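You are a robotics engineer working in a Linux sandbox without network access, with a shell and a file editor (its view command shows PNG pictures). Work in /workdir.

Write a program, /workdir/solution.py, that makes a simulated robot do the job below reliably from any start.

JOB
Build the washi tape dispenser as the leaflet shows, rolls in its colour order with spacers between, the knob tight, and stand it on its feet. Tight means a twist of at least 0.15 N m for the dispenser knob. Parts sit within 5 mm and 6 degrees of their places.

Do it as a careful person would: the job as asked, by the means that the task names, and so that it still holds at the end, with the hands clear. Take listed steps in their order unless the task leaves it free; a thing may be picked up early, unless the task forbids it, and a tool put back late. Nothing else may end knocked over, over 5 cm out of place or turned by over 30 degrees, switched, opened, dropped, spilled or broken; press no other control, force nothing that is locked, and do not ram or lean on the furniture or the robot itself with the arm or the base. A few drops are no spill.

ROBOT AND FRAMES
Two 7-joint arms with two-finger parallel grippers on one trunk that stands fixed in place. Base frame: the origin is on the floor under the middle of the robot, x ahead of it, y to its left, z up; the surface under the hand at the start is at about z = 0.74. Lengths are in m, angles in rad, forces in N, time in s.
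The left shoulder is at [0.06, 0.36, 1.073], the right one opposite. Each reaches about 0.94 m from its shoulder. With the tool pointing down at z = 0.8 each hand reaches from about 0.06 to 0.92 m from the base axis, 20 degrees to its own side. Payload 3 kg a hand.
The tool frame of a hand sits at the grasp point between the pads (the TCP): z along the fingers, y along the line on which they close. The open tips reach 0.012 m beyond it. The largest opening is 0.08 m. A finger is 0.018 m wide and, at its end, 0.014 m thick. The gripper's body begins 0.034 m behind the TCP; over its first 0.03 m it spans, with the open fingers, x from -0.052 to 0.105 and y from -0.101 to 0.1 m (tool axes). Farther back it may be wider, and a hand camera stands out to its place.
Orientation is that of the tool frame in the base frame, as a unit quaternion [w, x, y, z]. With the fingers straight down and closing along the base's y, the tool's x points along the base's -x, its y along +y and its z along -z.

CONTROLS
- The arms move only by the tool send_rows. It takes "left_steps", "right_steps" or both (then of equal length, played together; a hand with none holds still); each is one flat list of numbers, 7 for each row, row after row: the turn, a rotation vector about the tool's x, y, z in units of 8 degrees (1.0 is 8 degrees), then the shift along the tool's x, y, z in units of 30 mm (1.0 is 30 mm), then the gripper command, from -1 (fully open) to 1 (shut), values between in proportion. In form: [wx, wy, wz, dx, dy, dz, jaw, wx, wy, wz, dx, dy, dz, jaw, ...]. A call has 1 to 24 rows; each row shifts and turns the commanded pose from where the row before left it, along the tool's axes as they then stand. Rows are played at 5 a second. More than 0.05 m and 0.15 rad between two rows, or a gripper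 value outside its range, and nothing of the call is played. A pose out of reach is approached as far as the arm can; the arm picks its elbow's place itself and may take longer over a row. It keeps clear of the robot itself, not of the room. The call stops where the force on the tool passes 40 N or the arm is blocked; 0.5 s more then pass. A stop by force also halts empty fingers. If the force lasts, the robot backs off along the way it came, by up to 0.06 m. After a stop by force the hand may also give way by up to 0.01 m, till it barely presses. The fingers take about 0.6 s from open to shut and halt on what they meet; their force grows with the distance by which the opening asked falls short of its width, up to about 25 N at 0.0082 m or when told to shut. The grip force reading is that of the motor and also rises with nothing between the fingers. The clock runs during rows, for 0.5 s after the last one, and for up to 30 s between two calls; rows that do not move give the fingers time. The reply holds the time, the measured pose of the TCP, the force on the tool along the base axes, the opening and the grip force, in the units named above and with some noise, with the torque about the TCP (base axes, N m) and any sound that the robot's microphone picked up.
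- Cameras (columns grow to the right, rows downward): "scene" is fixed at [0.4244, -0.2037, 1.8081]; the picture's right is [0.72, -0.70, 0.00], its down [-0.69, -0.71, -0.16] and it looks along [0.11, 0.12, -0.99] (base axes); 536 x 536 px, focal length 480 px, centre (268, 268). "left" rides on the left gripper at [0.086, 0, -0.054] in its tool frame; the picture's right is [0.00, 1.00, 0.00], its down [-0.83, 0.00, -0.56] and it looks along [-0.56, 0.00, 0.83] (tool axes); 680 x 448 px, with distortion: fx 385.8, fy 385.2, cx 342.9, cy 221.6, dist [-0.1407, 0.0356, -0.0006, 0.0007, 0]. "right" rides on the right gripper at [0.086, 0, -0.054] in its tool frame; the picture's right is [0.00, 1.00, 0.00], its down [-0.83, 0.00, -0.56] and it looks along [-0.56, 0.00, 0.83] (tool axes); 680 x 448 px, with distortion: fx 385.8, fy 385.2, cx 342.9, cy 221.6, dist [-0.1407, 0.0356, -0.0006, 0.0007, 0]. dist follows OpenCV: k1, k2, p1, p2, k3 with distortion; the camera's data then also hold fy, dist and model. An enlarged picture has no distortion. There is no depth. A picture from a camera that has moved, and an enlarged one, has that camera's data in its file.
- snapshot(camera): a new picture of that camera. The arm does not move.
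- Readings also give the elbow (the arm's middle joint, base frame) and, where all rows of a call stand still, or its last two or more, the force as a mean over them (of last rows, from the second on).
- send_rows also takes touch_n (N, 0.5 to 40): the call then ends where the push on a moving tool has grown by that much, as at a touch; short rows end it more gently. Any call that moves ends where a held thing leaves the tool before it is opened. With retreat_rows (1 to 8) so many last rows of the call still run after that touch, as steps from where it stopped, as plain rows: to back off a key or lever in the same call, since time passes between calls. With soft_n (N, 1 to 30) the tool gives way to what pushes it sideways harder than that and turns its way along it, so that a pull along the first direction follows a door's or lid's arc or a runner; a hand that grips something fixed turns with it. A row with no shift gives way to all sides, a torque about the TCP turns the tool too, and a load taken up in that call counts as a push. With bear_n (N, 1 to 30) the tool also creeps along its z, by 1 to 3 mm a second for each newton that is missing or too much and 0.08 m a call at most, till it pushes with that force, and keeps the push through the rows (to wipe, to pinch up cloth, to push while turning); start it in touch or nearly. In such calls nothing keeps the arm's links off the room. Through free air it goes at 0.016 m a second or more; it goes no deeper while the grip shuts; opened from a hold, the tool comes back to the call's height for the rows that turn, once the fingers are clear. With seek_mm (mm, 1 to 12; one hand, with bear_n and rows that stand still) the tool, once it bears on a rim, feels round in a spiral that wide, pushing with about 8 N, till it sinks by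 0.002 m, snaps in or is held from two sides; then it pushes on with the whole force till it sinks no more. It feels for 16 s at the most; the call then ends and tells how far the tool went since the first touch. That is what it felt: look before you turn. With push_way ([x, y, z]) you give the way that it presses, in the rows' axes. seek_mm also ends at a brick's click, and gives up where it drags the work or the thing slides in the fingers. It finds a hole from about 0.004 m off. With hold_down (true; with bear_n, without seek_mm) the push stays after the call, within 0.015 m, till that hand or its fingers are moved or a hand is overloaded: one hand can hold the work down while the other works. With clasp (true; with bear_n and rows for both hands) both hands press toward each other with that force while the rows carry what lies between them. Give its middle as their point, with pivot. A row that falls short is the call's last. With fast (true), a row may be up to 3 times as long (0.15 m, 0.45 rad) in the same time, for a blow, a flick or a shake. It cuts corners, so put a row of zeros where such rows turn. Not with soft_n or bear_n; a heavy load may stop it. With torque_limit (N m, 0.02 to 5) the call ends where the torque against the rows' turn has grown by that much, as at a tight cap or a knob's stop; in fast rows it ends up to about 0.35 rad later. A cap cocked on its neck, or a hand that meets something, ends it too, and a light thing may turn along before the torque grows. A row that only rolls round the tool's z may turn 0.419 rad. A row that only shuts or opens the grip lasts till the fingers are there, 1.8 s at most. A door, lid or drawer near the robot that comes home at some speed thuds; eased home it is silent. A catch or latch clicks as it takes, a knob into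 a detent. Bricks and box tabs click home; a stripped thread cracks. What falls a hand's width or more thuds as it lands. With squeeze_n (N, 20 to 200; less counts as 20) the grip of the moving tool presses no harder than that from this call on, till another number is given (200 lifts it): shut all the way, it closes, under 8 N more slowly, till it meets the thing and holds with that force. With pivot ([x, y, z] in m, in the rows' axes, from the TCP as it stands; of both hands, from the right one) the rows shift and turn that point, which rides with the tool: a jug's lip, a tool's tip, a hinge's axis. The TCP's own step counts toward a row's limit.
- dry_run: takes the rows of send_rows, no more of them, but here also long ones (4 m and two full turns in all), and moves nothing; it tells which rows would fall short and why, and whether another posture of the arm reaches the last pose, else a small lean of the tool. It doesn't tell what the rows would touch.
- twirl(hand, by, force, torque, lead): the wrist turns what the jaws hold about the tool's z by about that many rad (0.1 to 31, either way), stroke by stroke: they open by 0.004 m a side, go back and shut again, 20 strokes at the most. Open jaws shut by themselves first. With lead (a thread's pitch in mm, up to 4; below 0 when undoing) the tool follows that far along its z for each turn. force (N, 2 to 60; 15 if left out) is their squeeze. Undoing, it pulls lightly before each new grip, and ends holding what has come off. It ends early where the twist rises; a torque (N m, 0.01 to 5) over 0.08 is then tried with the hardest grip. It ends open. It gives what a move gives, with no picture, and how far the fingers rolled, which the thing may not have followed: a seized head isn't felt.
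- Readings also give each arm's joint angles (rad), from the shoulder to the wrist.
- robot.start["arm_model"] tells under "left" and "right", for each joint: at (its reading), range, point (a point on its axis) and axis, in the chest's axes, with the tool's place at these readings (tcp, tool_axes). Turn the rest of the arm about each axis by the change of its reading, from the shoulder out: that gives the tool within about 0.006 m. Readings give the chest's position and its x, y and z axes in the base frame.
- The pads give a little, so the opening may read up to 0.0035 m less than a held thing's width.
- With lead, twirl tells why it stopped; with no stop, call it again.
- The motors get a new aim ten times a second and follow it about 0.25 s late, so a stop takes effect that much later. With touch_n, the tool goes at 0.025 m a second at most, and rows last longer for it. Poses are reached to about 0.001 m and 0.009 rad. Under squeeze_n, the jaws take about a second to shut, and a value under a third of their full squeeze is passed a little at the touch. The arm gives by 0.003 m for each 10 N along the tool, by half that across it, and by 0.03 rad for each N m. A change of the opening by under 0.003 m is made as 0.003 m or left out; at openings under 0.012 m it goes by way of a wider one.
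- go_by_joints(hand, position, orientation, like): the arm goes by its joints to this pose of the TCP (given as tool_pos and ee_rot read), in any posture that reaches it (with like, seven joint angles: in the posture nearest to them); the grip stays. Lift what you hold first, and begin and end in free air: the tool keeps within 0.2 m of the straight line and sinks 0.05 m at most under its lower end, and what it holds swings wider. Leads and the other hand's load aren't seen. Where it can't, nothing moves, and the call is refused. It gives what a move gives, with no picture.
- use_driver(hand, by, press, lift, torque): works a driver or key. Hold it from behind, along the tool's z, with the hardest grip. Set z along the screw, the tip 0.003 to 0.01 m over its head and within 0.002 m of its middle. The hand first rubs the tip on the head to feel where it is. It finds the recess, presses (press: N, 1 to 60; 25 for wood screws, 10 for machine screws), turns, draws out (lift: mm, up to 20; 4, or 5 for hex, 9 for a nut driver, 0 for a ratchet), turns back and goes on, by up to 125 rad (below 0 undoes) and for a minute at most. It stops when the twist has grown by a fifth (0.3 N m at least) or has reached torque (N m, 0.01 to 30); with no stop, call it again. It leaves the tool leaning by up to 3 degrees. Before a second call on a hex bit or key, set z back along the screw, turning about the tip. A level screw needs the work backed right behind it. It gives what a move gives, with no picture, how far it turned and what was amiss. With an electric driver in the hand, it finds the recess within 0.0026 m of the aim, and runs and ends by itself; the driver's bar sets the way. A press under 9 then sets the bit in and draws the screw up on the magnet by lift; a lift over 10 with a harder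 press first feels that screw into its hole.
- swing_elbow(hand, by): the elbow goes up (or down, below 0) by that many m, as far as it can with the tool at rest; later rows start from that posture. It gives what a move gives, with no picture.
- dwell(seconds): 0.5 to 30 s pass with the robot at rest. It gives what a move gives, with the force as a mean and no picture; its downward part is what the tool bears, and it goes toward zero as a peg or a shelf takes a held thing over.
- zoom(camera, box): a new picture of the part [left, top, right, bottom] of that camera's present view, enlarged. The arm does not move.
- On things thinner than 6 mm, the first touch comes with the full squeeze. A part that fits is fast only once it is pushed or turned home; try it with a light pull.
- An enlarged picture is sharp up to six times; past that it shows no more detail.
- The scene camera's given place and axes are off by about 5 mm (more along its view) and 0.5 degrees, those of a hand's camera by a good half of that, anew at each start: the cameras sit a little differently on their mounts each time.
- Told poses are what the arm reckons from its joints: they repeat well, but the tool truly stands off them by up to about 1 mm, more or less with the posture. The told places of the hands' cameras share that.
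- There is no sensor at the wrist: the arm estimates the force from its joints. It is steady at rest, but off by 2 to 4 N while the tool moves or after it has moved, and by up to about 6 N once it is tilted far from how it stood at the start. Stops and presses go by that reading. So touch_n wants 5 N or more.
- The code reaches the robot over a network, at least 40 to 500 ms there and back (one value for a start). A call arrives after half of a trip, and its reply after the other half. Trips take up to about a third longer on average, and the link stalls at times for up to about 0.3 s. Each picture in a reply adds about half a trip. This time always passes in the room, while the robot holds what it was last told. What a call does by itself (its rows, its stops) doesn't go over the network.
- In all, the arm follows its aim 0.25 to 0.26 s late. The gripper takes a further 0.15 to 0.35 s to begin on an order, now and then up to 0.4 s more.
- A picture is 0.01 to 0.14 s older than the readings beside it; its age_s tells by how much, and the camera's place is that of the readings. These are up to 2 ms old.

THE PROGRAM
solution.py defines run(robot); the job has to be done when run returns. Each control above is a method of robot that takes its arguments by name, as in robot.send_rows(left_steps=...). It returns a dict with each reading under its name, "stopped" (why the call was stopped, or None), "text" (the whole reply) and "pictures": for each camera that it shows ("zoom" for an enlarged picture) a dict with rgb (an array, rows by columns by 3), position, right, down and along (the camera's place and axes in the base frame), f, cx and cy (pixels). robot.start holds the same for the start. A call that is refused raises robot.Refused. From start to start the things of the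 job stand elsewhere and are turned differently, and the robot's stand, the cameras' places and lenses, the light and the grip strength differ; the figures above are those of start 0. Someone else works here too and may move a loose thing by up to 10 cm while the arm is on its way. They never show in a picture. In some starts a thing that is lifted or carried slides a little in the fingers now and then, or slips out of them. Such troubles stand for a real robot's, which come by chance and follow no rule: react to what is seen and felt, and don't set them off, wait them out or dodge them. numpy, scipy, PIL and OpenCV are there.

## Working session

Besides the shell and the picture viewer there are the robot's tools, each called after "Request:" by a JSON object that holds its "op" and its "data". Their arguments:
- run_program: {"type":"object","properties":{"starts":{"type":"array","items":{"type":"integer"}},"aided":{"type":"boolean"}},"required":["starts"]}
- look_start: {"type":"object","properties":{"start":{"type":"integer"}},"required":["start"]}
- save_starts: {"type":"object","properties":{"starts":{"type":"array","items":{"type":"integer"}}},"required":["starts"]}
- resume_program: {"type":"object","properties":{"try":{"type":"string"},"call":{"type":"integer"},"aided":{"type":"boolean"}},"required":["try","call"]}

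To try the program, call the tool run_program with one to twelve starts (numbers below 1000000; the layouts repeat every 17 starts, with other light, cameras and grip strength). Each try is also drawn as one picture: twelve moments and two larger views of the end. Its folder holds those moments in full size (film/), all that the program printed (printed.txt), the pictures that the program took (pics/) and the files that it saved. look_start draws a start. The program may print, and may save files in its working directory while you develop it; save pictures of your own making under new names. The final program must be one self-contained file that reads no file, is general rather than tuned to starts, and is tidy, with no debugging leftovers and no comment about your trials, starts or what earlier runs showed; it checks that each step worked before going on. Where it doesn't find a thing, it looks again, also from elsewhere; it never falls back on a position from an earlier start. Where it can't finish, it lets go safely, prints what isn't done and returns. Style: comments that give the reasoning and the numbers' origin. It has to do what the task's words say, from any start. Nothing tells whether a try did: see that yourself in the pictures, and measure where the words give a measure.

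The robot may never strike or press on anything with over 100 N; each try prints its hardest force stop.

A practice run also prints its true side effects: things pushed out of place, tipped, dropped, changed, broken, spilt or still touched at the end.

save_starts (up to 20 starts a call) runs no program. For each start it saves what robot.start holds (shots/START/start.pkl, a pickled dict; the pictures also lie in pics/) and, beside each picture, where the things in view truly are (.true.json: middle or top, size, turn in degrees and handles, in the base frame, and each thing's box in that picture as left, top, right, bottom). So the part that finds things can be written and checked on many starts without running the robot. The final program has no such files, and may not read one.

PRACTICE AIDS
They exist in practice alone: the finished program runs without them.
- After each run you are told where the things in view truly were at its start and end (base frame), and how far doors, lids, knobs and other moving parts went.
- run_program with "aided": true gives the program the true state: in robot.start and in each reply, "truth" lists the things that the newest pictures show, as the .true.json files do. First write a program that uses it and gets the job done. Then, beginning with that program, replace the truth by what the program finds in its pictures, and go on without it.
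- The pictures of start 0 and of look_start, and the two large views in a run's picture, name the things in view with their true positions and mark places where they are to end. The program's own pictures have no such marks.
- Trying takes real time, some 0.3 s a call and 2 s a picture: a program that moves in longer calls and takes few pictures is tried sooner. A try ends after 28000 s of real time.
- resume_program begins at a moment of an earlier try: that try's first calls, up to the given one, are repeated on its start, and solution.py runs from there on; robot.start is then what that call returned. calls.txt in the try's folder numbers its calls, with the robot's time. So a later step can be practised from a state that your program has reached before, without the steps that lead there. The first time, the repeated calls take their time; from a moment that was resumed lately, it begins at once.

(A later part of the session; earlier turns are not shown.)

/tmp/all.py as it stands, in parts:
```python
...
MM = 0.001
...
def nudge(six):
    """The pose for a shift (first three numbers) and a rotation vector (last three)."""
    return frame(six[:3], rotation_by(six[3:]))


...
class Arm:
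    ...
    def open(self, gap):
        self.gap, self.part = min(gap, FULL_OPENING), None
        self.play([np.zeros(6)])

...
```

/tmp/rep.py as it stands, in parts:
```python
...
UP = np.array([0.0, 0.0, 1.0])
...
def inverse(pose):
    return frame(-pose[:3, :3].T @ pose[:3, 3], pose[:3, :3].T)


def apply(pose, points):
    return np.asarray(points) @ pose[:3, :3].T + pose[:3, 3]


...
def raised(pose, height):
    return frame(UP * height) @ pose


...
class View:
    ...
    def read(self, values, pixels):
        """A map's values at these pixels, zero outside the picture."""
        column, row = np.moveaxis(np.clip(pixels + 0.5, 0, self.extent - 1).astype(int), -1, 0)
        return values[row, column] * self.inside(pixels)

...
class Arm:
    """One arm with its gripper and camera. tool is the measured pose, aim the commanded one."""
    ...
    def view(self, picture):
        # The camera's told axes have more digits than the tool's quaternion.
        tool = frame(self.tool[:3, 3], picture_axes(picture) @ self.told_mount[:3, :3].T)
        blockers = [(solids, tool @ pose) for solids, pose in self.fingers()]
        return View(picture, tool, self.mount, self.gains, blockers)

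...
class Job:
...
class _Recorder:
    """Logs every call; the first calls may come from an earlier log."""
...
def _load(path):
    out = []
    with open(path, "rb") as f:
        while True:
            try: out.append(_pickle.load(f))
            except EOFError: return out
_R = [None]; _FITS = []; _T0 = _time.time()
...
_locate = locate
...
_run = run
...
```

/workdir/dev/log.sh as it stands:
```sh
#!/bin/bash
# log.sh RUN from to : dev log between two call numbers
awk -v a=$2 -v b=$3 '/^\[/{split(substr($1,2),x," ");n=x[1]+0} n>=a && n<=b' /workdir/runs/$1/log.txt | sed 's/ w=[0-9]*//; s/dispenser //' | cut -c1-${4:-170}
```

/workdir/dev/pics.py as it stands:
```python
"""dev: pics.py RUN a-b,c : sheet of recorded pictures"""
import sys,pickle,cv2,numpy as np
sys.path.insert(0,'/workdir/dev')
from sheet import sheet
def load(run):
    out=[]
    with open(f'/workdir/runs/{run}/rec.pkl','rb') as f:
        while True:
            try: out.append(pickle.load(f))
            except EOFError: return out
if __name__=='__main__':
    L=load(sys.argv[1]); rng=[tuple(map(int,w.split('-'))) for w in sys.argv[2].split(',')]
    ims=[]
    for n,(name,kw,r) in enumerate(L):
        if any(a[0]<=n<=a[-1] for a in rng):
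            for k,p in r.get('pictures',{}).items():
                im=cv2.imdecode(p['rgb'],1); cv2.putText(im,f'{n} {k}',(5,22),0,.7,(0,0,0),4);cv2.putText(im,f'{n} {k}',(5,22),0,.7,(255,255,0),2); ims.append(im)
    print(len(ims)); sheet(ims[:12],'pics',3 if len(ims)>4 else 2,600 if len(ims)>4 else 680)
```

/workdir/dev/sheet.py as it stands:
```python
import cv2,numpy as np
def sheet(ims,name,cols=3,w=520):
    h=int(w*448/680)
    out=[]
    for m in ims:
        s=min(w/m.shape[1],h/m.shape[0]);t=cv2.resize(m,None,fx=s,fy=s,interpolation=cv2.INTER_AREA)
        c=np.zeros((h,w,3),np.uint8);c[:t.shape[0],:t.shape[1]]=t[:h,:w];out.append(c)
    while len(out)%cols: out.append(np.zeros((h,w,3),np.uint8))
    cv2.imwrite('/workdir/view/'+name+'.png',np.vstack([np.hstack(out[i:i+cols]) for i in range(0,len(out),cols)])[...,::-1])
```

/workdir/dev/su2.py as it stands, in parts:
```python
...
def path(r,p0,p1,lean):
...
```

```bash
cd /workdir; cat > dev/strokes.py <<'EOF'
"""dev: strokes.py RUN... : one line for each turning stroke"""
import sys,numpy as np
sys.path.insert(0,'/workdir/dev')
from pics import load
for run in sys.argv[1:]:
    L=load(run); print(run)
    for n,(name,kw,r) in enumerate(L):
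        st=np.array(kw.get('left_steps',[])).reshape(-1,7)
        if len(st)==12 and st[-1,6]==1 and abs(st[:,3:6]).sum()==0 and st[0,2]>0:
            k=n-1
            while 'squeeze_n' not in L[k][1]: k-=1
            z=[f"{L[j][2]['left_tool_pos'][2]*1e3:.1f}/{L[j][2]['left_ft_force'][2]:.0f}" for j in range(k,n+1)]
            j=n
            while j<len(L)-1 and L[j][0]=='send_rows': j+=1
            t={t['name'].split()[-1]:t for t in L[j][2].get('truth') or []}
            print(' ',n,f"{st[:,2].sum()*8:.0f}deg grip {r['left_finger_force']}",' '.join(z),'Mz',r['left_moment'][2],'|',*(f"{w} {t[w]['yaw']}" for w in('axle','side','knob') if w in t),'z',t['knob']['centre'][2] if 'knob' in t else '')
EOF
python dev/strokes.py 014_start0 014_start1 014_start3 014_start8 014_start10 014_start12 014_start13 014_start14 014_start16
```

```text
014_start0
  249 280deg grip 24.5 882.9/1 882.9/10 881.9/8 Mz 0.21 | axle -105.0 side -105.0 knob -33.0 z 0.879
  256 280deg grip 25.1 883.0/-0 882.5/9 881.6/8 Mz 0.0 | axle -107.0 side -107.0 knob 47.0 z 0.879
  263 280deg grip 24.9 883.7/0 883.5/10 882.7/9 Mz 0.18 | axle -108.0 side -108.0 knob 126.0 z 0.878
  270 280deg grip 25.1 883.7/-1 883.5/9 882.5/8 Mz -0.03 | axle -108.0 side -108.0 knob -153.0 z 0.877
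  278 280deg grip 24.7 883.5/0 883.3/8 883.3/12 882.3/10 Mz 0.15 | axle -109.0 side -109.0 knob -73.0 z 0.876
  286 280deg grip 24.9 883.6/-0 883.5/8 883.5/9 882.4/8 Mz 0.23 | axle -109.0 side -109.0 knob 7.0 z 0.876
  294 280deg grip 25.1 883.4/1 883.1/6 883.1/10 881.9/8 Mz 0.08 | axle -110.0 side -111.0 knob 87.0 z 0.875
  301 280deg grip 24.9 884.2/-0 883.9/9 882.8/8 Mz 0.27 | axle 180.0 side 179.0 knob 168.0 z 0.874
  310 45deg grip 24.5 884.0/0 881.2/20 878.4/21 878.3/27 878.1/26 Mz 0.47 | axle 136.0 side 135.0 knob 121.0 z 0.874
014_start1
  249 280deg grip 36.2 882.6/1 882.5/12 881.7/10 Mz -0.09 | axle -91.0 side -92.0 knob -28.0 z 0.879
  256 280deg grip 35.6 883.0/1 882.9/13 882.1/12 Mz -0.04 | axle -90.0 side -91.0 knob 53.0 z 0.879
  263 280deg grip 35.9 882.3/1 882.2/12 881.5/9 Mz 0.02 | axle -92.0 side -92.0 knob 133.0 z 0.878
  270 280deg grip 36.4 883.0/1 883.0/13 882.2/12 Mz -0.11 | axle -92.0 side -92.0 knob -147.0 z 0.877
  277 280deg grip 35.7 883.1/-1 882.8/10 882.0/7 Mz 0.03 | axle -93.0 side -93.0 knob -67.0 z 0.876
  284 280deg grip 35.8 883.3/1 883.1/11 882.4/9 Mz -0.04 | axle -93.0 side -93.0 knob 13.0 z 0.875
  291 280deg grip 36.3 882.8/1 882.9/10 882.2/8 Mz -0.1 | axle -94.0 side -94.0 knob 93.0 z 0.875
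  298 280deg grip 36.1 882.9/1 882.5/11 881.9/8 Mz -0.02 | axle -171.0 side -171.0 knob 172.0 z 0.874
  305 45deg grip 35.7 883.1/-0 880.5/27 878.7/22 Mz 0.24 | axle 161.0 side 161.0 knob 131.0 z 0.874
014_start3
  249 280deg grip 35.3 884.1/0 884.0/9 882.8/8 Mz -0.18 | axle -101.0 side -102.0 knob -31.0 z 0.879
  257 280deg grip 34.8 884.0/1 883.8/9 883.7/10 882.7/9 Mz -0.11 | axle -102.0 side -102.0 knob 49.0 z 0.879
  264 280deg grip 35.0 884.1/-1 884.0/8 882.8/9 Mz -0.1 | axle -103.0 side -103.0 knob 129.0 z 0.878
  271 280deg grip 34.8 884.0/-0 883.7/8 882.8/6 Mz -0.03 | axle -110.0 side -111.0 knob -151.0 z 0.877
  278 280deg grip 35.0 884.5/-1 884.3/10 883.3/8 Mz 0.01 | axle -111.0 side -112.0 knob -71.0 z 0.876
  285 280deg grip 34.9 884.0/-1 883.8/7 882.7/8 Mz -0.04 | axle -112.0 side -113.0 knob 9.0 z 0.876
  293 280deg grip 35.1 884.7/-1 884.6/7 884.6/10 883.5/11 Mz -0.08 | axle -115.0 side -116.0 knob 89.0 z 0.875
  300 280deg grip 34.3 884.6/-1 884.6/7 883.7/8 Mz -0.01 | axle 180.0 side 178.0 knob 169.0 z 0.874
  307 45deg grip 34.9 884.6/0 883.3/23 880.9/20 Mz 0.16 | axle 147.0 side 145.0 knob 125.0 z 0.874
014_start8
  269 280deg grip 27.9 885.3/-0 885.3/8 884.4/7 Mz -0.03 | axle -101.0 side -102.0 knob -33.0 z 0.879
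  276 280deg grip 28.5 885.1/-2 885.0/7 883.8/6 Mz 0.02 | axle -102.0 side -104.0 knob 48.0 z 0.879
  283 280deg grip 27.9 885.1/0 885.1/8 884.2/6 Mz 0.0 | axle -102.0 side -104.0 knob 128.0 z 0.878
  290 280deg grip 28.0 885.3/-1 885.3/8 884.5/10 Mz 0.08 | axle -104.0 side -106.0 knob -152.0 z 0.877
  297 280deg grip 27.7 885.1/-0 885.3/8 884.1/6 Mz 0.14 | axle -106.0 side -108.0 knob -72.0 z 0.876
  305 280deg grip 27.9 885.5/-0 885.6/8 885.5/11 884.4/8 Mz 0.07 | axle -108.0 side -110.0 knob 7.0 z 0.875
  312 280deg grip 28.1 885.3/-0 885.1/8 884.0/6 Mz 0.14 | axle -114.0 side -116.0 knob 88.0 z 0.875
  319 280deg grip 27.6 885.7/-1 885.7/7 884.6/7 Mz 0.07 | axle 174.0 side 172.0 knob 164.0 z 0.875
  326 45deg grip 27.9 885.2/-1 884.8/24 884.1/22 Mz 0.1 | axle 144.0 side 141.0 knob 119.0 z 0.874
014_start10
  251 280deg grip 23.4 884.5/-1 884.3/9 883.6/8 Mz -0.12 | axle -92.0 side -92.0 knob -32.0 z 0.879
  258 280deg grip 22.9 884.4/-1 884.3/9 883.4/8 Mz 0.05 | axle -93.0 side -94.0 knob 47.0 z 0.879
  266 280deg grip 23.7 884.6/-2 884.6/6 884.3/8 883.1/9 Mz -0.07 | axle -93.0 side -94.0 knob 127.0 z 0.878
  273 280deg grip 22.8 884.3/-2 884.2/6 883.5/8 Mz 0.04 | axle -95.0 side -96.0 knob -153.0 z 0.877
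  280 280deg grip 23.5 884.4/-2 884.6/6 883.4/7 Mz -0.1 | axle -96.0 side -98.0 knob -73.0 z 0.876
  287 280deg grip 23.4 884.4/-2 884.3/6 883.6/5 Mz 0.03 | axle -100.0 side -102.0 knob 6.0 z 0.876
  295 280deg grip 23.1 884.8/-2 884.8/6 884.7/9 883.4/8 Mz -0.02 | axle -102.0 side -104.0 knob 87.0 z 0.875
  302 280deg grip 23.0 885.1/-2 884.8/8 884.5/7 Mz 0.13 | axle -170.0 side -172.0 knob 166.0 z 0.874
  309 45deg grip 23.0 884.5/-2 884.4/23 884.0/19 Mz 0.13 | axle 158.0 side 156.0 knob 123.0 z 0.874
014_start12
  254 280deg grip 39.4 882.8/0 882.9/10 881.3/8 Mz 0.05 | axle -105.0 side -104.0 knob -32.0 z 0.879
  261 280deg grip 38.9 882.6/0 882.6/9 881.6/7 Mz 0.17 | axle -110.0 side -109.0 knob 48.0 z 0.879
  268 280deg grip 38.7 883.0/0 882.9/10 881.7/8 Mz 0.02 | axle -125.0 side -125.0 knob 128.0 z 0.878
  275 45deg grip 38.9 883.3/4 882.9/29 882.9/28 Mz 0.11 | axle -125.0 side -125.0 knob 83.0 z 0.878
  282 280deg grip 39.3 882.3/-1 882.4/8 880.9/7 Mz 0.06 | axle -137.0 side -137.0 knob 163.0 z 0.877
  295 280deg grip 38.4 882.7/0 882.7/11 881.2/9 Mz 0.0 | axle -140.0 side -139.0 knob -117.0 z 0.876
  302 280deg grip 38.9 882.2/0 882.2/9 880.6/8 Mz 0.16 | axle -147.0 side -146.0 knob -37.0 z 0.875
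  309 280deg grip 39.0 882.5/-0 882.5/8 881.5/8 Mz 0.09 | axle -156.0 side -156.0 knob 43.0 z 0.875
  316 45deg grip 38.9 882.3/1 882.3/26 881.6/24 Mz 0.13 | axle -156.0 side -157.0 knob -3.0 z 0.875
  323 280deg grip 38.2 882.3/-0 882.3/9 881.4/6 Mz 0.08 | axle 84.0 side 84.0 knob 77.0 z 0.874
  330 45deg grip 38.2 882.7/1 882.3/25 880.9/25 Mz 0.31 | axle 57.0 side 57.0 knob 35.0 z 0.874
014_start13
  251 280deg grip 31.3 882.6/-0 882.4/7 882.4/9 881.6/12 Mz 0.04 | axle -94.0 side -95.0 knob -63.0 z 0.879
  258 280deg grip 31.9 883.0/0 882.9/11 881.9/10 Mz -0.03 | axle -94.0 side -95.0 knob 17.0 z 0.879
  265 280deg grip 31.5 882.7/-2 882.6/7 881.7/8 Mz -0.14 | axle -95.0 side -96.0 knob 97.0 z 0.878
  272 280deg grip 32.2 882.8/-0 882.7/8 881.6/9 Mz -0.02 | axle -97.0 side -97.0 knob 178.0 z 0.877
  279 280deg grip 31.7 882.8/0 882.8/9 882.2/9 Mz -0.14 | axle -100.0 side -100.0 knob -102.0 z 0.876
  286 280deg grip 32.1 883.3/-0 883.3/10 882.4/9 Mz -0.01 | axle -101.0 side -102.0 knob -22.0 z 0.876
  293 280deg grip 31.9 883.2/-0 882.8/8 882.1/7 Mz 0.07 | axle -103.0 side -103.0 knob 58.0 z 0.875
  300 280deg grip 31.8 882.9/-0 882.9/8 882.0/8 Mz 0.01 | axle -174.0 side -175.0 knob 138.0 z 0.874
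  307 45deg grip 31.9 883.4/-0 883.0/26 880.9/19 Mz 0.19 | axle 157.0 side 156.0 knob 97.0 z 0.874
014_start14
  256 280deg grip 43.6 887.0/-2 886.9/7 886.4/8 Mz 0.02 | axle -97.0 side -98.0 knob -32.0 z 0.879
  263 280deg grip 44.4 886.6/-2 886.4/7 885.9/6 Mz 0.02 | axle -99.0 side -100.0 knob 48.0 z 0.879
  271 280deg grip 44.1 887.3/-1 887.2/6 887.3/10 886.1/9 Mz 0.12 | axle -101.0 side -102.0 knob 126.0 z 0.878
  278 280deg grip 43.7 887.5/-2 887.4/6 886.5/8 Mz -0.05 | axle -109.0 side -111.0 knob -153.0 z 0.877
  286 45deg grip 43.6 887.8/-0 887.3/22 887.0/24 886.8/25 Mz 0.12 | axle -110.0 side -111.0 knob 160.0 z 0.877
  293 280deg grip 44.4 887.7/-2 887.2/7 886.0/5 Mz -0.11 | axle -115.0 side -115.0 knob -119.0 z 0.877
  306 280deg grip 44.0 887.3/-1 887.0/8 886.1/6 Mz -0.04 | axle -115.0 side -115.0 knob -39.0 z 0.875
  313 280deg grip 43.8 887.4/-2 887.3/8 886.4/9 Mz -0.14 | axle -116.0 side -116.0 knob 41.0 z 0.875
  320 280deg grip 44.0 886.9/-1 886.8/8 886.3/8 Mz 0.02 | axle 135.0 side 135.0 knob 120.0 z 0.874
  327 45deg grip 44.1 887.5/-2 887.4/25 887.0/22 Mz 0.09 | axle 105.0 side 105.0 knob 75.0 z 0.874
014_start16
  248 280deg grip 40.7 884.5/-0 884.3/9 884.0/11 Mz 0.08 | axle -90.0 side -90.0 knob -25.0 z 0.879
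  255 280deg grip 40.8 883.9/0 883.8/10 883.4/8 Mz -0.03 | axle -92.0 side -92.0 knob 55.0 z 0.879
  262 280deg grip 41.1 884.6/-1 884.3/9 884.1/9 Mz -0.01 | axle -96.0 side -97.0 knob 134.0 z 0.878
  269 280deg grip 40.8 884.6/1 884.4/10 883.9/10 Mz 0.03 | axle -100.0 side -101.0 knob -145.0 z 0.877
  276 280deg grip 40.8 884.6/-0 884.5/10 884.2/10 Mz 0.04 | axle -105.0 side -106.0 knob -65.0 z 0.876
  283 280deg grip 40.2 885.0/-0 885.0/11 885.0/12 Mz 0.01 | axle -108.0 side -109.0 knob 14.0 z 0.876
  290 280deg grip 41.1 885.0/-1 885.0/9 884.4/10 Mz 0.06 | axle -110.0 side -111.0 knob 95.0 z 0.875
  297 280deg grip 40.8 885.2/-0 885.3/10 884.9/10 Mz 0.23 | axle -169.0 side -170.0 knob 176.0 z 0.874
  304 45deg grip 40.6 884.8/0 883.9/27 883.5/26 Mz 0.3 | axle 160.0 side 159.0 knob 130.0 z 0.874
```

```bash
cd /workdir; for s in 0 1 3 7 8 9 10 11 12 13 14 16; do echo -n "$s: "; grep calibrate runs/014_start$s/log.txt | sed 's/.*calibrate//' | tr '\n' '|'; echo; done; python - <<'EOF'
import json,glob
for s in range(17):
    t=json.load(open(glob.glob(f'/workdir/shots/{s}/pics/*scene.true.json')[0]))
    t=t if isinstance(t,list) else t.get('things',t)
    print(s,[(x['name'].split()[-1],x['centre'][2]) for x in t if 'axle' in x['name'] or 'knob' in x['name'] or 'side' in x['name']])
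EOF
```

```text
0:  left n=34 res 0.159 rise -0.35 mount [ 82.07   5.67 -50.14] [-6.5 -6.2 21.9]| right n=29 res 0.111 rise -4.25 mount [ 87.63  -1.22 -56.27] [-0.5  4.3 -1.5]|
1:  left n=34 res 0.074 rise -0.47 mount [ 87.61   0.88 -53.75] [-3.6 -2.1  4.9]| right n=29 res 0.092 rise 2.10 mount [ 85.36  -0.81 -48.27] [-0.3  0.9 -0.2]|
3:  left n=34 res 0.097 rise -1.51 mount [ 88.13   0.48 -54.5 ] [-1.2  2.8 -1. ]| right n=29 res 0.099 rise 1.01 mount [ 87.64  -0.39 -48.2 ] [-3.9  4.5 -2.8]|
7:  left n=34 res 0.130 rise -1.28 mount [ 86.45   2.9  -54.57] [-1.2  8.3 -2. ]| right n=29 res 0.131 rise -2.68 mount [ 90.11   2.25 -54.98] [-3.7  0.   3.7]|
8:  left n=34 res 0.104 rise -2.28 mount [ 91.21  -0.02 -56.67] [ 1.   1.9 -1.4]| right n=29 res 0.088 rise -2.57 mount [ 86.1    0.22 -53.82] [-0.5 -1.4  5. ]|
9:  left n=34 res 0.118 rise -0.47 mount [ 86.35  -0.56 -53.68] [-1.   6.5 -5.2]| right n=29 res 0.128 rise -4.78 mount [ 87.65   2.52 -54.86] [-3.8  0.9  0.4]|
10:  left n=34 res 0.181 rise -2.02 mount [ 88.18  -1.16 -55.59] [-2.8 -0.2  1.7]| right n=29 res 0.130 rise -2.85 mount [ 84.21   2.43 -54.4 ] [-1.   1.1 -1. ]|
11:  left n=34 res 0.103 rise -0.34 mount [ 84.88   0.59 -55.1 ] [-4.3 -3.2  0.8]| right n=29 res 0.140 rise -6.23 mount [ 87.52   0.6  -56.59] [-3.3 -1.5  2.4]|
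12:  left n=34 res 0.138 rise -0.14 mount [ 86.47  -1.81 -56.5 ] [ 2.  -0.7  3. ]| right n=29 res 0.066 rise -0.13 mount [ 84.94  -0.15 -51.32] [-4.4 -1.4  0.9]|
13:  left n=35 res 0.143 rise -0.18 mount [ 86.32  -1.88 -53.94] [-3.1  3.1 -0.7]| right n=29 res 0.090 rise -0.54 mount [ 86.5    1.29 -53.19] [0.  1.5 9.1]|
14:  left n=34 res 0.195 rise -4.66 mount [ 85.97  -1.07 -58.31] [ 1.9  4.5 -1.7]| right n=29 res 0.134 rise -1.67 mount [ 83.94   0.13 -50.7 ] [-2.2  4.2  0.2]|
16:  left n=34 res 0.135 rise -2.32 mount [ 87.05   1.92 -56.19] [ 0.9  0.6 -1.4]| right n=29 res 0.128 rise -5.79 mount [ 87.64   3.37 -59.29] [ 3.4 -9.6  3.5]|
0 [('axle', 0.808), ('side', 0.756), ('knob', 0.753)]
1 [('axle', 0.808), ('side', 0.756), ('knob', 0.753)]
2 [('axle', 0.808), ('side', 0.756), ('knob', 0.753)]
3 [('axle', 0.808), ('side', 0.756), ('knob', 0.753)]
4 [('axle', 0.808), ('side', 0.756), ('knob', 0.753)]
5 [('axle', 0.808), ('side', 0.756), ('knob', 0.753)]
6 [('axle', 0.808), ('side', 0.756), ('knob', 0.753)]
7 [('axle', 0.808), ('side', 0.756), ('knob', 0.753)]
8 [('axle', 0.808), ('side', 0.756), ('knob', 0.753)]
9 [('axle', 0.808), ('side', 0.756), ('knob', 0.753)]
10 [('axle', 0.808), ('side', 0.756), ('knob', 0.753)]
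11 [('axle', 0.808), ('side', 0.756), ('knob', 0.753)]
12 [('axle', 0.808), ('side', 0.756), ('knob', 0.753)]
13 [('axle', 0.808), ('side', 0.756), ('knob', 0.753)]
14 [('axle', 0.808), ('side', 0.756), ('knob', 0.753)]
15 [('axle', 0.808), ('side', 0.756), ('knob', 0.753)]
16 [('axle', 0.808), ('side', 0.756), ('knob', 0.753)]
```

```bash
cd /workdir; dev/log.sh 014_start9 150 200 200; echo; dev/log.sh 014_start11 0 120 200
```

```text
[150 t=258] close left True 0.0428 F 1.4
      fit measure_held q=0.99 c=0.98 moved [ 0.3 -0.3  0.5]
[152 t=262] measure_held [-0.7 -0.1 -0.7] axis [-0.5  0.1] true blue washi roll d=[ 0.8 -0.7 -1.8] yaw -76.0 tilt 0
      fit see_axle q=0.95 c=1.00 moved [ 0.3  0.1 -1.2]
[152 t=262] see_axle True [681.7  -3.  740. ] yaw -5.8 tilt 0.0 true axle d=[ 1.  -0.7  0. ] yaw -97.0 tilt 0
[153 t=265] correct err [-0.49  0.19 -0.75]
[154 t=267] lower left 0.6 F 1.2
      fit is_seated q=0.99 c=0.94 moved [-0.4  0.6 -2.5]
[157 t=270] is_seated blue roll True ======
[158 t=272] plan_grasp spacer 5 [ 609.3 -361.6  746.4] yaw 0.0 tilt 0.0 heading 50 (0, 0.0655)
      fit fetch q=0.99 c=1.00 moved [ 0.4  4.3 -1.2]
[163 t=280] close right True 0.0488 F 1.7
      fit measure_held q=0.80 c=0.96 moved [ 0.1 -0.1  0.8]
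[165 t=284] measure_held [ 0.4 -0.2  4.5] axis [ 0.4 -0.4] true spacer disc d=[ 0.2  1.3 -6.3] yaw -64.0 tilt 0
      fit see_axle q=0.83 c=0.90 moved [-1.1 -2.3 -0.4]
[165 t=284] see_axle True [680.6  -5.3 740. ] yaw -9.4 tilt 0.0 true axle d=[-0.1 -2.2  0. ] yaw -97.0 tilt 0
[166 t=286] correct err [ 0.21 -0.67  0.43]
   ! 167 ["stopped in row 6 (right hand): the force on the tool changed by as much as was asked; the commanded pose now lies on the row's line, as far along as the tool got"]
[167 t=288] lower left 9.9 F 0.0
fit the spacer 5: the ring caught on the axle's shoulder
[171 t=298] plan_grasp spacer 5 [ 609.7 -357.3  745.2] yaw 0.0 tilt 0.0 heading 40 (0, 0.0655)
      fit fetch q=0.99 c=1.00 moved [0.7 0.7 0.3]
[176 t=304] close right True 0.049 F 0.3
      fit measure_held q=0.73 c=0.96 moved [ 0.1 -0.1  0.7]
[178 t=309] measure_held [-0.4 -0.1  3.2] axis [-0.3 -0.2] true spacer disc d=[-0.   0.6 -5.5] yaw -68.0 tilt 0
      fit see_axle q=0.89 c=0.95 moved [ 0.1  1.3 -2.1]
[178 t=309] see_axle True [680.6  -4.  740. ] yaw -8.3 tilt 0.0 true axle d=[-0.  -1.2  0. ] yaw -97.0 tilt 0
[179 t=312] correct err [-0.44 -0.43 -0.08]
[180 t=313] lower left -0.8 F -0.3
      fit is_seated q=0.99 c=1.00 moved [-0.2 -0.5 -6.9]
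[183 t=318] is_seated spacer 5 False ======
fit the spacer 5: the part is not in its seat
      fit is_seated q=0.96 c=1.00 moved [-0.2 -0.2 -7. ]
[185 t=319] is_seated spacer 5 False ======
Stopped: the spacer 5 was not found. Not done: fit the spacer 5; fit the purple roll; fit the rail; fit the side; fit the knob; tighten the knob; stand the on its feet.
end wall 13:07:13

wall 12:55:04
[13 t=26] calibrate left n=34 res 0.103 rise -0.34 mount [ 84.88   0.59 -55.1 ] [-4.3 -3.2  0.8]
[26 t=51] calibrate right n=29 res 0.140 rise -6.23 mount [ 87.52   0.6  -56.59] [-3.3 -1.5  2.4]
[26 t=51] survey site [0.6914 0.0019 0.74  ] front 0.613 trays ['[764.7 311.6 740. ] yaw -7.9 tilt 0.0', '[ 748.  -227.8  740. ] yaw 0.0 tilt 0.0'] missing []
      fit see_axle q=0.64 c=0.90 moved [ 0.1 -0.3 -0.1]
[32 t=64] see_axle False [709.4  -3.5 740. ] yaw -164.5 tilt 0.0 true axle d=[-0.1  0.8  0. ] yaw 105.0 tilt 0
set the axle between the trays: the axle has moved
      fit see_axle q=0.62 c=0.91 moved [ 6.9  4.2 -0.6]
[36 t=74] see_axle False [702.5  -7.7 740. ] yaw -164.4 tilt 0.0 true axle d=[-7.  -3.4 -0. ] yaw 105.0 tilt 0
set the axle between the trays: the axle has moved
      fit see_axle q=0.63 c=0.90 moved [ 7.1  4.1 -0.6]
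[40 t=83] see_axle False [702.3  -7.5 740. ] yaw -164.7 tilt 0.0 true axle d=[-7.2 -3.3  0. ] yaw 105.0 tilt 0
set the axle between the trays: the axle has moved
      fit see_axle q=0.94 c=0.98 moved [ 7.4  2.9 -8.4]
[44 t=92] see_axle True [710.2  -4.4 740. ] yaw -164.2 tilt 0.0 true axle d=[ 0.7 -0.1  0. ] yaw 105.0 tilt 0
[47 t=100] close right True 0.0281 F 0.0
      fit see_axle q=0.96 c=0.95 moved [-0.1 -0.1 -6.1]
[53 t=113] see_axle True [691.7   2.5 740. ] yaw -4.1 tilt 0.0 true axle d=[0.1 0.4 0. ] yaw -95.0 tilt 0
[54 t=117] plan_grasp pink roll [761.8 311.5 744.7] yaw 0.0 tilt 0.0 heading -4 (0, 0.0594)
      fit fetch q=1.00 c=0.93 moved [ 2.9 -0.   1.1]
[59 t=125] close left True 0.0426 F -1.2
      fit measure_held q=0.98 c=0.93 moved [-0.1  0.5 -0.4]
[61 t=129] measure_held [-0.6  0.3 -0.5] axis [-0.1 -0.5] true pink washi roll d=[-0.4  0.6  1.7] yaw -124.0 tilt 0
      fit see_axle q=0.95 c=1.00 moved [0.4 0.  1.2]
[61 t=129] see_axle True [692.1   2.5 740. ] yaw -5.8 tilt 0.0 true axle d=[ 0.4  0.8 -0. ] yaw -95.0 tilt 0
[63 t=133] correct err [-0.36 -0.54  0.2 ]
[64 t=135] lower left -0.3 F 0.4
      fit is_seated q=0.99 c=0.88 moved [-0.1  0.3  0.8]
[67 t=139] is_seated pink roll True ======
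[68 t=142] plan_grasp spacer 1 [ 748.7 -145.1  744.3] yaw 0.0 tilt 0.0 heading 57 (0, 0.0655)
      fit fetch q=0.99 c=1.00 moved [-0.8  1.   0.1]
[73 t=151] close right True 0.0484 F 0.0
      fit measure_held q=0.78 c=0.89 moved [-0.6  0.1 -0.1]
[75 t=154] measure_held [-0.4  0.6  4.5] axis [-0.2 -0.2] true spacer disc d=[-1.1  0.6 -7.7] yaw -70.0 tilt 0
      fit see_axle q=0.80 c=0.87 moved [-0.8 -1.6 -0.5]
[75 t=154] see_axle True [691.3   0.9 740. ] yaw -3.6 tilt 0.0 true axle d=[-0.3 -1.3  0. ] yaw -95.0 tilt 0
[76 t=157] correct err [ 0.42  0.04 -0.16]
[77 t=159] lower left -0.2 F 1.3
      fit is_seated q=0.93 c=1.00 moved [ 0.8  0.8 -6.3]
[80 t=163] is_seated spacer 1 True ======
[81 t=167] plan_grasp orange roll [694.3 402.5 744.4] yaw 0.0 tilt 0.0 heading 34 (0, 0.0594)
      fit fetch q=1.00 c=0.95 moved [ 2.4 -1.1  0.6]
[86 t=176] close left True 0.0426 F 1.8
      fit measure_held q=0.94 c=0.81 moved [0.1 0.4 0.1]
[88 t=180] measure_held [ 0.2  0.3 -0.9] axis [-0.4 -0.3] true orange washi roll d=[-0.2  1.2  1.6] yaw -152.0 tilt 0
      fit see_axle q=0.96 c=1.00 moved [1.  1.3 0.5]
[88 t=180] see_axle True [692.3   2.1 740. ] yaw -5.9 tilt 0.0 true axle d=[0.6 0.4 0. ] yaw -95.0 tilt 0
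[90 t=184] correct err [-0.69 -0.24 -0.17]
[91 t=186] lower left 0.4 F 1.7
      fit is_seated q=0.99 c=0.86 moved [-1.   0.1  0.6]
[94 t=190] is_seated orange roll True ======
[95 t=193] plan_grasp spacer 2 [ 667.8 -145.4  745.2] yaw 0.0 tilt 0.0 heading 49 (0, 0.0575)
      fit fetch q=0.99 c=1.00 moved [ 0.2  1.9 -0.4]
[100 t=201] close right True 0.049 F 0.5
      fit measure_held q=0.76 c=0.93 moved [-0.8 -0.3 -0.5]
[102 t=205] measure_held [-0.4  0.7  5.9] axis [-0.5  0. ] true spacer disc d=[-0.1  0.8 -7.1] yaw -63.0 tilt 0
      fit see_axle q=0.85 c=0.81 moved [-1.4 -4.2 -0.7]
[102 t=205] see_axle True [690.8  -2.1 740. ] yaw -6.4 tilt 0.0 true axle d=[-0.8 -2.7  0. ] yaw -95.0 tilt 0
[104 t=208] correct err [-0.69  0.19  0.06]
   ! 105 ["stopped in row 7 (right hand): the force on the tool changed by as much as was asked; the commanded pose now lies on the row's line, as far along as the tool got"]
[105 t=211] lower left 8.7 F 0.9
fit the spacer 2: the ring caught on the axle's shoulder
[109 t=220] plan_grasp spacer 2 [ 668.1 -143.5  744.8] yaw 0.0 tilt 0.0 heading 50 (0, 0.0575)
      fit fetch q=0.99 c=1.00 moved [ 0.   1.  -0.9]
[114 t=227] close right True 0.0487 F 0.7
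      fit measure_held q=0.75 c=0.93 moved [-0.8 -0.3  0.4]
[116 t=230] measure_held [0.1 0.7 5.1] axis [-0.6 -0. ] true spacer disc d=[-0.5  1.2 -7.8] yaw -65.0 tilt 0
      fit see_axle q=0.84 c=0.85 moved [-0.6 -0.8 -0.3]
[116 t=230] see_axle True [690.2  -2.8 740. ] yaw -8.0 tilt 0.0 true axle d=[-1.5 -2.1  0. ] yaw -96.0 tilt 0
[117 t=233] correct err [-0.06 -0.66 -0.57]
   ! 118 ["stopped in row 7 (right hand): the force on the tool changed by as much as was asked; the commanded pose now lies on the row's line, as far along as the tool got"]
[118 t=235] lower left 8.4 F 1.0
fit the spacer 2: the ring caught on the axle's shoulder
```

```bash
cd /workdir; cat dev/lib.py; cat dev/sub.py; cat dev/t3.py; cat dev/collect.py
```

```text
"""dev: loads the concatenated sources"""
import glob,sys,pickle,json,time
src=''.join(open(f).read() for f in sorted(glob.glob('/workdir/src/[a-y]_*.py')))
open('/tmp/all.py','w').write(src)
exec(compile(src,'/tmp/all.py','exec'))
from sheet import sheet
np.set_printoptions(precision=4,suppress=True,linewidth=200)
def overlay(view,items,im=None,k=1):
    im=view.picture['rgb'].copy() if im is None else im
    if k!=1 and im.shape[1]==view.extent[0]: im=cv2.resize(im,None,fx=k,fy=k,interpolation=cv2.INTER_CUBIC)
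    for shape,pose in items:
        P,_,_=view.outline(shape,pose)
        for u in view.pixels(P): cv2.circle(im,tuple(int(round(((v+.5)*k-.5)*16)) for v in u),14,(255,0,0),-1,cv2.LINE_AA,4)
    return im
def crop(view,shape,pose,size=400):
    q=view.quality(shape,pose);P,_,_=view.outline(shape,pose)
    if len(P)<2: return view.picture['rgb']
    u=view.pixels(P);c=(u.max(0)+u.min(0))/2;h=(u.max(0)-u.min(0)).max()/2*1.15+4;k=size/2/h
    im=cv2.warpAffine(view.picture['rgb'],np.array([[k,0,size*.76-k*c[0]],[0,k,size/2-k*c[1]]]),(int(size*1.52),size),flags=cv2.INTER_CUBIC)
    P,N,_=view.outline(shape,pose);S=view.outline(shape,pose,True)[0]
    f=view.read(view.orientation(max(1,round(.3*MM/view.pixel_size(P.mean(0))))),view.pixels(P))*N.conj()**2
    m=f.real>np.maximum(.7*abs(f),.1);S={tuple(x) for x in S.round(7)};s=np.array([tuple(x) in S for x in P.round(7)])
    for p,a,b in zip((view.pixels(P)-c)*k+[size*.76,size/2],m,s):
        cv2.circle(im,tuple(int(round(v*16)) for v in p),22,((0,255,0) if a else (255,0,0)) if b else ((0,255,255) if a else (0,0,255)),-1,cv2.LINE_AA,4)
    cv2.putText(im,'%.2f'%q,(5,20),0,.7,(0,0,0),4);cv2.putText(im,'%.2f'%q,(5,20),0,.7,(255,255,0),2)
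    return im
from pics import load as load_log
SHAPES=dict(ROLLS,spacer=SPACER,rail=RAIL,side=SIDE,knob=KNOB,axle=AXLE)
_logs={}
def cases(run,caller=None,shape=None):
    """yields (record, view) of a collected run"""
    if run not in _logs: _logs[run]=load_log(run)
    L=_logs[run];seen=set()
    for r in pickle.load(open(f'/workdir/runs/{run}/fits.pkl','rb')):
        if caller and r['caller']!=caller or shape and r['shape'] not in shape or (r['n'],r['shape']) in seen: continue
        seen.add((r['n'],r['shape']))
        n=r['n']
        while not L[n][2].get('pictures'): n-=1
        p=dict(list(L[n][2]['pictures'].values())[0]);p['rgb']=cv2.imdecode(p['rgb'],1)
        a=Arm.__new__(Arm);a.opening=r['opening']
        yield r,View(p,r['tool'],r['mount'],r['gains'],[(s,r['tool']@T) for s,T in a.fingers()])
def true_of(r,point):
    return min(r['truth'],key=lambda t:np.linalg.norm(np.array(t['centre'])-point))
def ortho(T): return frame(T[:3,3],Rotation.from_matrix(T[:3,:3]).as_matrix())
_cases=cases
def cases(*a,**k):
    for r,v in _cases(*a,**k):
        for key in ('tool','mount','guess','fit','held'):
            if r[key] is not None: r[key]=ortho(r[key])
        yield r,View(v.picture,r['tool'],r['mount'],r['gains'],[(s,ortho(T)) for s,T in v.blockers])
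def sub(f,a,b):
    f='/workdir/src/'+f
    s=open(f).read(); assert s.count(a)==1,(f,a,s.count(a)); open(f,'w').write(s.replace(a,b))
from lib import *
ims=[]
for run in sys.argv[1:]:
  for r,v in cases(run,'see_axle'):
    job=Job.__new__(Job);parts=leaflet_steps();job.fitted=parts[:r['fitted']];sh=job.dispenser()
    if r['part']: v.blockers.append(([p for p in parts if p.name==r['part']][0].shape.solids,v.tool@r['held']))
    t0=time.time();g=frame([.002,-.003,0])@r['guess'];p,q=locate_resting(v,sh,g,8*MM,25*DEG);t=[t for t in r['truth'] if 'axle' in t['name']][0]
    print(run[-2:],r['n'],r['side'],r['fitted'],'q %.2f (%.2f) c %.2f'%(q,r['q'],v.colour_share(sh,p)[0]),((apply(p,[-.0125,-.002,.068])-t['centre'])*1e3).round(1),'yaw %.1f'%(np.degrees(bearing(p[:3,0]))-t['yaw']-90),'%.1fs'%(time.time()-t0))
    ims.append(crop(v,sh,p,500))
sheet(ims[3:20:2][:9],'t3',3,660)
"""dev: collect.py RUN : replays a run and stores every locate call with its inputs and the truth"""
import sys,glob,os,io,contextlib,pickle
run_name=sys.argv[1]
src=open(f'/workdir/runs/{run_name}/solution.py').read()
exec(compile(src,'/tmp/rep.py','exec'))
log=_load(f'/workdir/runs/{run_name}/rec.pkl')
_R[0]=_Recorder(None,log,10**6)
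out=[];_loc=locate;J=[]
_init=Job.__init__
def init(s,r): _init(s,r);J.append(s)
Job.__init__=init
def locate(view,shape,pose,reach,spread,basis=None):
    fit,q=_locate(view,shape,pose,reach,spread,basis)
    c=_sys._getframe(1); c=c.f_back if c.f_code.co_name=="locate_resting" else c
    if c.f_code.co_name!='find':
        job=J[0]; arm=min(job.arms,key=lambda a:np.linalg.norm(a.tool[:3,3]-view.tool[:3,3]))
        name=[k for k,v in dict(ROLLS,spacer=SPACER,rail=RAIL,side=SIDE,knob=KNOB,axle=AXLE).items() if v.solids[0] is shape.solids[0]]
        out.append(dict(n=_R[0].n,caller=c.f_code.co_name,shape=name[0] if name else None,side=arm.side,tool=view.tool,mount=arm.mount,told=arm.told_mount,rise=arm.rise,gains=arm.gains,opening=arm.opening,
            guess=pose,fit=fit,q=q,truth=_R[0].truth,fitted=len(job.fitted),part=arm.part and arm.part.name,held=None if arm.held is None else arm.held.copy(),axle=job.axle))
    return fit,q
try:
    with contextlib.redirect_stdout(io.StringIO()): _run(_R[0])
except SystemExit as e: print(e)
pickle.dump(out,open(f'/workdir/runs/{run_name}/fits.pkl','wb'));print(len(out))
```

```bash
cd /workdir; cat > dev/cal_collect.py <<'EOF'
"""dev: cal_collect.py RUN : sightings of the calibration and of fetch, with the truth"""
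import sys,io,contextlib,pickle
run_name=sys.argv[1]
exec(compile(open(f'/workdir/runs/{run_name}/solution.py').read(),'/tmp/rep.py','exec'))
log=_load(f'/workdir/runs/{run_name}/rec.pkl')
_R[0]=_Recorder(None,log,10**6)
out=dict(cal={},obs=[]);J=[]
_init=Job.__init__
def init(s,r): _init(s,r);J.append(s)
Job.__init__=init
_cal=Arm.calibrate
def cal(s,si,mi):
    out['cal'][s.side]=dict(sightings=si,middles=mi,told=s.told_mount); return _cal(s,si,mi)
Arm.calibrate=cal
def locate(view,shape,pose,reach,spread,basis=None):
    fit,q=_locate(view,shape,pose,reach,spread,basis)
    c=_sys._getframe(1); c=c.f_back if c.f_code.co_name=="locate_resting" else c
    if c.f_code.co_name in('fetch','calibrate','is_seated') and shape.round and len(shape.solids)==1 and q>.7:
        arm=min(J[0].arms,key=lambda a:np.linalg.norm(a.tool[:3,3]-view.tool[:3,3]))
        p=apply(fit,shape.middle)-UP*arm.rise
        t=min(_R[0].truth,key=lambda t:np.linalg.norm((np.array(t['centre'])-p)*[1,1,.5])+('spacer' in t['name'])*(shape.colour!='white')+('roll' in t['name'])*(shape.colour=='white'))
        out['obs'].append(dict(side=arm.side,caller=c.f_code.co_name,tool=raised(view.tool,-arm.rise),seen=apply(inverse(view.camera)@fit,shape.middle),true=np.array(t['centre']),name=t['name'],n=_R[0].n))
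    if _R[0].n>150: raise SystemExit
    return fit,q
try:
    with contextlib.redirect_stdout(io.StringIO()): _run(_R[0])
except SystemExit as e: pass
pickle.dump(out,open(f'/workdir/runs/{run_name}/cal.pkl','wb'));print(run_name,len(out['obs']))
EOF
time (for s in 0 1 3 7 8 9 10 11 12 13 14 16; do echo 014_start$s; done | OMP_NUM_THREADS=1 xargs -P2 -n1 python dev/cal_collect.py)
```

```text
014_start0 83
014_start1 83
014_start3 83
014_start7 83
014_start8 83
014_start9 83
014_start10 83
014_start11 77
014_start12 83
014_start13 83
014_start14 83
014_start16 83
real	1m34.516s
user	2m59.541s
sys	0m2.462s
```

```bash
cd /workdir; cat > dev/cal_test.py <<'EOF'
from lib import *
def solve(told,sightings,middles,table):
    def residuals(values):
        mount = told @ nudge(values[:6] * MM)
        shifts = np.column_stack([values[7:].reshape(-1, 2), np.full(len(middles), values[6])])
        errors = []
        for index, tool, seen in sightings:
            expected = apply(inverse(tool @ mount), middles[index] + shifts[index] * MM)
            errors += list((expected - seen * expected[2] / seen[2])[:2] / (0.2 * MM))
        return np.r_[errors, values[:7] / [3, 3, 3, 5, 5, 5, table]]
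    values = np.zeros(7 + 2 * len(middles))
    for loss in ("soft_l1", "cauchy"):
        values = least_squares(residuals, values, loss=loss, f_scale=2.0).x
    return values[:7],np.median(abs(residuals(values)[:-7]))*.2
for side in ('left','right'):
  for s in (0,1,3,7,8,9,10,11,12,13,14,16):
    d=pickle.load(open(f'/workdir/runs/014_start{s}/cal.pkl','rb'));c=d['cal'][side]
    m=c['middles'].copy();z0=m[:,2].mean();m[:,2]=.7515 if side=='left' else .7535
    a,ra=solve(c['told'],c['sightings'],m,3);b,rb=solve(c['told'],c['sightings'],m,.01)
    mount=c['told']@nudge(b[:6]*MM)
    # near sightings with the known height, against the truth
    E={}
    for o in d['obs']:
        if o['side']==side and o['caller']!='calibrate':
            cam=o['tool']@mount;p=apply(cam,o['seen']);z=o['true'][2] if o['caller']!='fetch' else m[0,2]
            q=cam[:3,3]+(p-cam[:3,3])*(z-cam[2,3])/(p[2]-cam[2,3])
            E.setdefault(o['caller'],[]).append([*(q-o['true'])[:2],p[2]-z])
    print(side,s,'z0 %.1f'%(z0*1e3),'free',a.round(1),'%.3f'%ra,'fixed',b[:6].round(1),'%.3f'%rb,*(f"{k} {(np.mean(v,0)*1e3).round(1)}" for k,v in E.items()))
EOF
cd dev; python cal_test.py
```

```text
left 0 z0 751.7 free [ 5.9  1.   6.2 -6.5 -5.9 20.1  0.7] 0.179 fixed [ 5.8  0.7  7.  -6.4 -5.6 18.6] 0.202 fetch [ 0.7  0.1 -0.5] is_seated [ 0.   0.6 -1.1]
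left 1 z0 750.9 free [ 1.1 -1.7  0.4 -3.6 -2.3  3.9 -0.1] 0.048 fixed [ 1.1 -1.6  0.4 -3.6 -2.3  3.9] 0.051 fetch [ 0.9 -0.5 -0.8] is_seated [ 1.3 -0.6 -0.4]
left 3 z0 750.6 free [ 0.9 -1.6 -0.3 -1.3  2.9 -1.6  0.6] 0.086 fixed [ 1.  -2.   0.  -1.5  2.4  0.2] 0.083 fetch [ 1.2  0.6 -1.1] is_seated [ 1.8  0.8 -0.6]
left 7 z0 749.1 free [ 4.  -0.6  0.4 -1.6  7.3  1.8 -1.2] 0.093 fixed [ 4.   0.  -0.5 -1.6  7.6  2.1] 0.084 fetch [-0.4  0.8 -0.8] is_seated [ 0.3  0.7 -0.2]
left 8 z0 749.4 free [ 0.4 -3.1 -4.   1.2  1.  -0.3  0. ] 0.056 fixed [ 0.4 -3.1 -4.   1.2  1.  -0.3] 0.055 fetch [ 0.   0.1 -1.2] is_seated [ 0.7  0.2 -1. ]
left 9 z0 751.0 free [ 0.1 -1.2  1.2 -1.1  5.7 -0.2 -0. ] 0.096 fixed [ 0.1 -1.2  1.1 -1.1  5.7 -0.2] 0.100 fetch [-0.2  0.  -1.6] is_seated [ 0.5  0.1 -1.2]
left 10 z0 749.7 free [-0.9 -1.4 -1.  -2.4 -1.8  5.4 -0.1] 0.091 fixed [-0.9 -1.4 -1.1 -2.3 -1.7  5.2] 0.084 fetch [-0.1 -0.2 -1.3] is_seated [-0.3  0.6 -1.5]
left 11 z0 751.7 free [ 1.   0.9  0.7 -4.5 -3.1 -0.4  0.5] 0.080 fixed [ 1.1  0.5  1.  -4.6 -3.4  0.8] 0.101 fetch [0.4 0.6 1.2] is_seated [0.  0.8 1. ]
left 12 z0 750.0 free [-1.5  1.1 -0.9  2.  -1.3  3.3 -1.5] 0.098 fixed [-1.8  1.9 -2.   2.  -0.4  1.1] 0.109 fetch [ 0.1 -0.6 -0.5] is_seated [-0.3 -1.1 -0.9]
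left 13 z0 751.0 free [-1.3 -0.9  0.4 -2.8  2.3  2.9 -0.3] 0.113 fixed [-1.3 -0.8  0.2 -2.8  2.3  2.7] 0.119 fetch [ 0.3 -0.3 -0. ] is_seated [0.  0.3 0.1]
left 14 z0 747.0 free [-0.5  2.2 -2.8  1.9  3.1  1.4  0.1] 0.077 fixed [-0.5  2.1 -2.7  1.9  3.1  1.4] 0.076 fetch [-0.6  0.8 -1.4] is_seated [-0.2  1.3 -1. ]
left 16 z0 749.2 free [ 1.5  0.5 -1.3  1.   0.4 -1.   0.1] 0.105 fixed [ 1.5  0.4 -1.2  1.   0.4 -1. ] 0.108 fetch [-0.3  1.6 -0.9] is_seated [ 0.3  1.4 -0.6]
right 0 z0 750.0 free [-1.9  0.6 -1.7 -0.8  4.5 -1.   0.8] 0.073 fixed [-1.8  0.  -1.2 -1.   4.1  0.7] 0.072 fetch [ 0.3 -0.4 -0.7] is_seated [0.2 0.3 0.4]
right 1 z0 754.0 free [-2.1 -2.6  5.8 -1.1  0.4  2.6 -1.6] 0.055 fixed [-2.1 -1.6  4.6 -1.   0.5  1.4] 0.073 fetch [ 0.1  0.6 -1.4] is_seated [ 0.1  0.8 -0.4]
right 3 z0 753.9 free [ 0.1 -3.9  5.1 -4.5  3.9  1.9 -0.7] 0.062 fixed [ 0.  -3.5  4.7 -4.4  4.1  1. ] 0.054 fetch [-0.1  0.7 -1.1] is_seated [-0.1  0.5 -0.1]
right 7 z0 750.5 free [ 2.4 -1.4 -1.3 -3.2  0.4  0.7 -0.3] 0.073 fixed [ 2.4 -1.2 -1.5 -3.2  0.5  0.6] 0.070 fetch [ 0.2  1.2 -0.9] is_seated [0.1 1.3 0.5]
right 8 z0 750.9 free [-0.4  0.6  1.  -0.9 -1.8  7.3 -0. ] 0.074 fixed [-0.4  0.6  1.  -0.9 -1.8  7.3] 0.073 fetch [-0.6  0.5 -1. ] is_seated [-0.5  0.5  0.2]
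right 9 z0 748.3 free [ 2.7 -0.4 -0.7 -3.2  1.9 -6.4 -0.3] 0.072 fixed [ 2.7 -0.3 -0.9 -3.1  2.  -6.9] 0.057 fetch [-0.1 -0.1 -1.1] is_seated [-0.1  0.6 -0.3]
right 10 z0 751.3 free [ 2.   1.   1.  -0.4  1.5 -4.   0.6] 0.118 fixed [ 2.1  0.6  1.4 -0.6  1.2 -2.5] 0.090 fetch [ 0.   0.2 -1.2] is_seated [ 0.1  0.2 -0.4]
right 11 z0 746.4 free [ 1.8  0.6 -1.9 -3.8 -1.4  3.5 -0.9] 0.135 fixed [ 1.7  1.2 -2.7 -3.7 -0.9  2.2] 0.146 fetch [-0.3  1.  -0.5] is_seated [-0.4  0.9  0.8]
right 12 z0 753.3 free [-1.3 -0.5  3.9 -4.5 -1.3  0.9 -0.1] 0.059 fixed [-1.3 -0.5  3.8 -4.5 -1.3  0.9] 0.054 fetch [-0.4 -0.7 -1.2] is_seated [ 0.3 -0.5  0. ]
right 13 z0 753.2 free [ 2.4 -0.2  1.2  0.2  1.7  7.8  0.2] 0.108 fixed [ 2.4 -0.3  1.4  0.3  1.7  7.8] 0.115 fetch [ 0.3 -0.7 -0.7] is_seated [ 0.8 -0.1  0.7]
right 14 z0 754.3 free [ 1.3 -0.4  3.7 -3.6  4.1  3.2  2.3] 0.063 fixed [ 1.2 -1.8  5.2 -3.9  4.3  3.7] 0.062 fetch [ 0.1  0.4 -0.9] is_seated [0.4 0.9 0.4]
right 16 z0 750.7 free [ 2.3 -0.8 -3.1  3.3 -8.9  1.6  0.5] 0.079 fixed [ 2.4 -1.1 -2.9  3.2 -9.3  3.3] 0.067 fetch [-0.5  0.7 -1. ] is_seated [0.1 1.  0.6]
```

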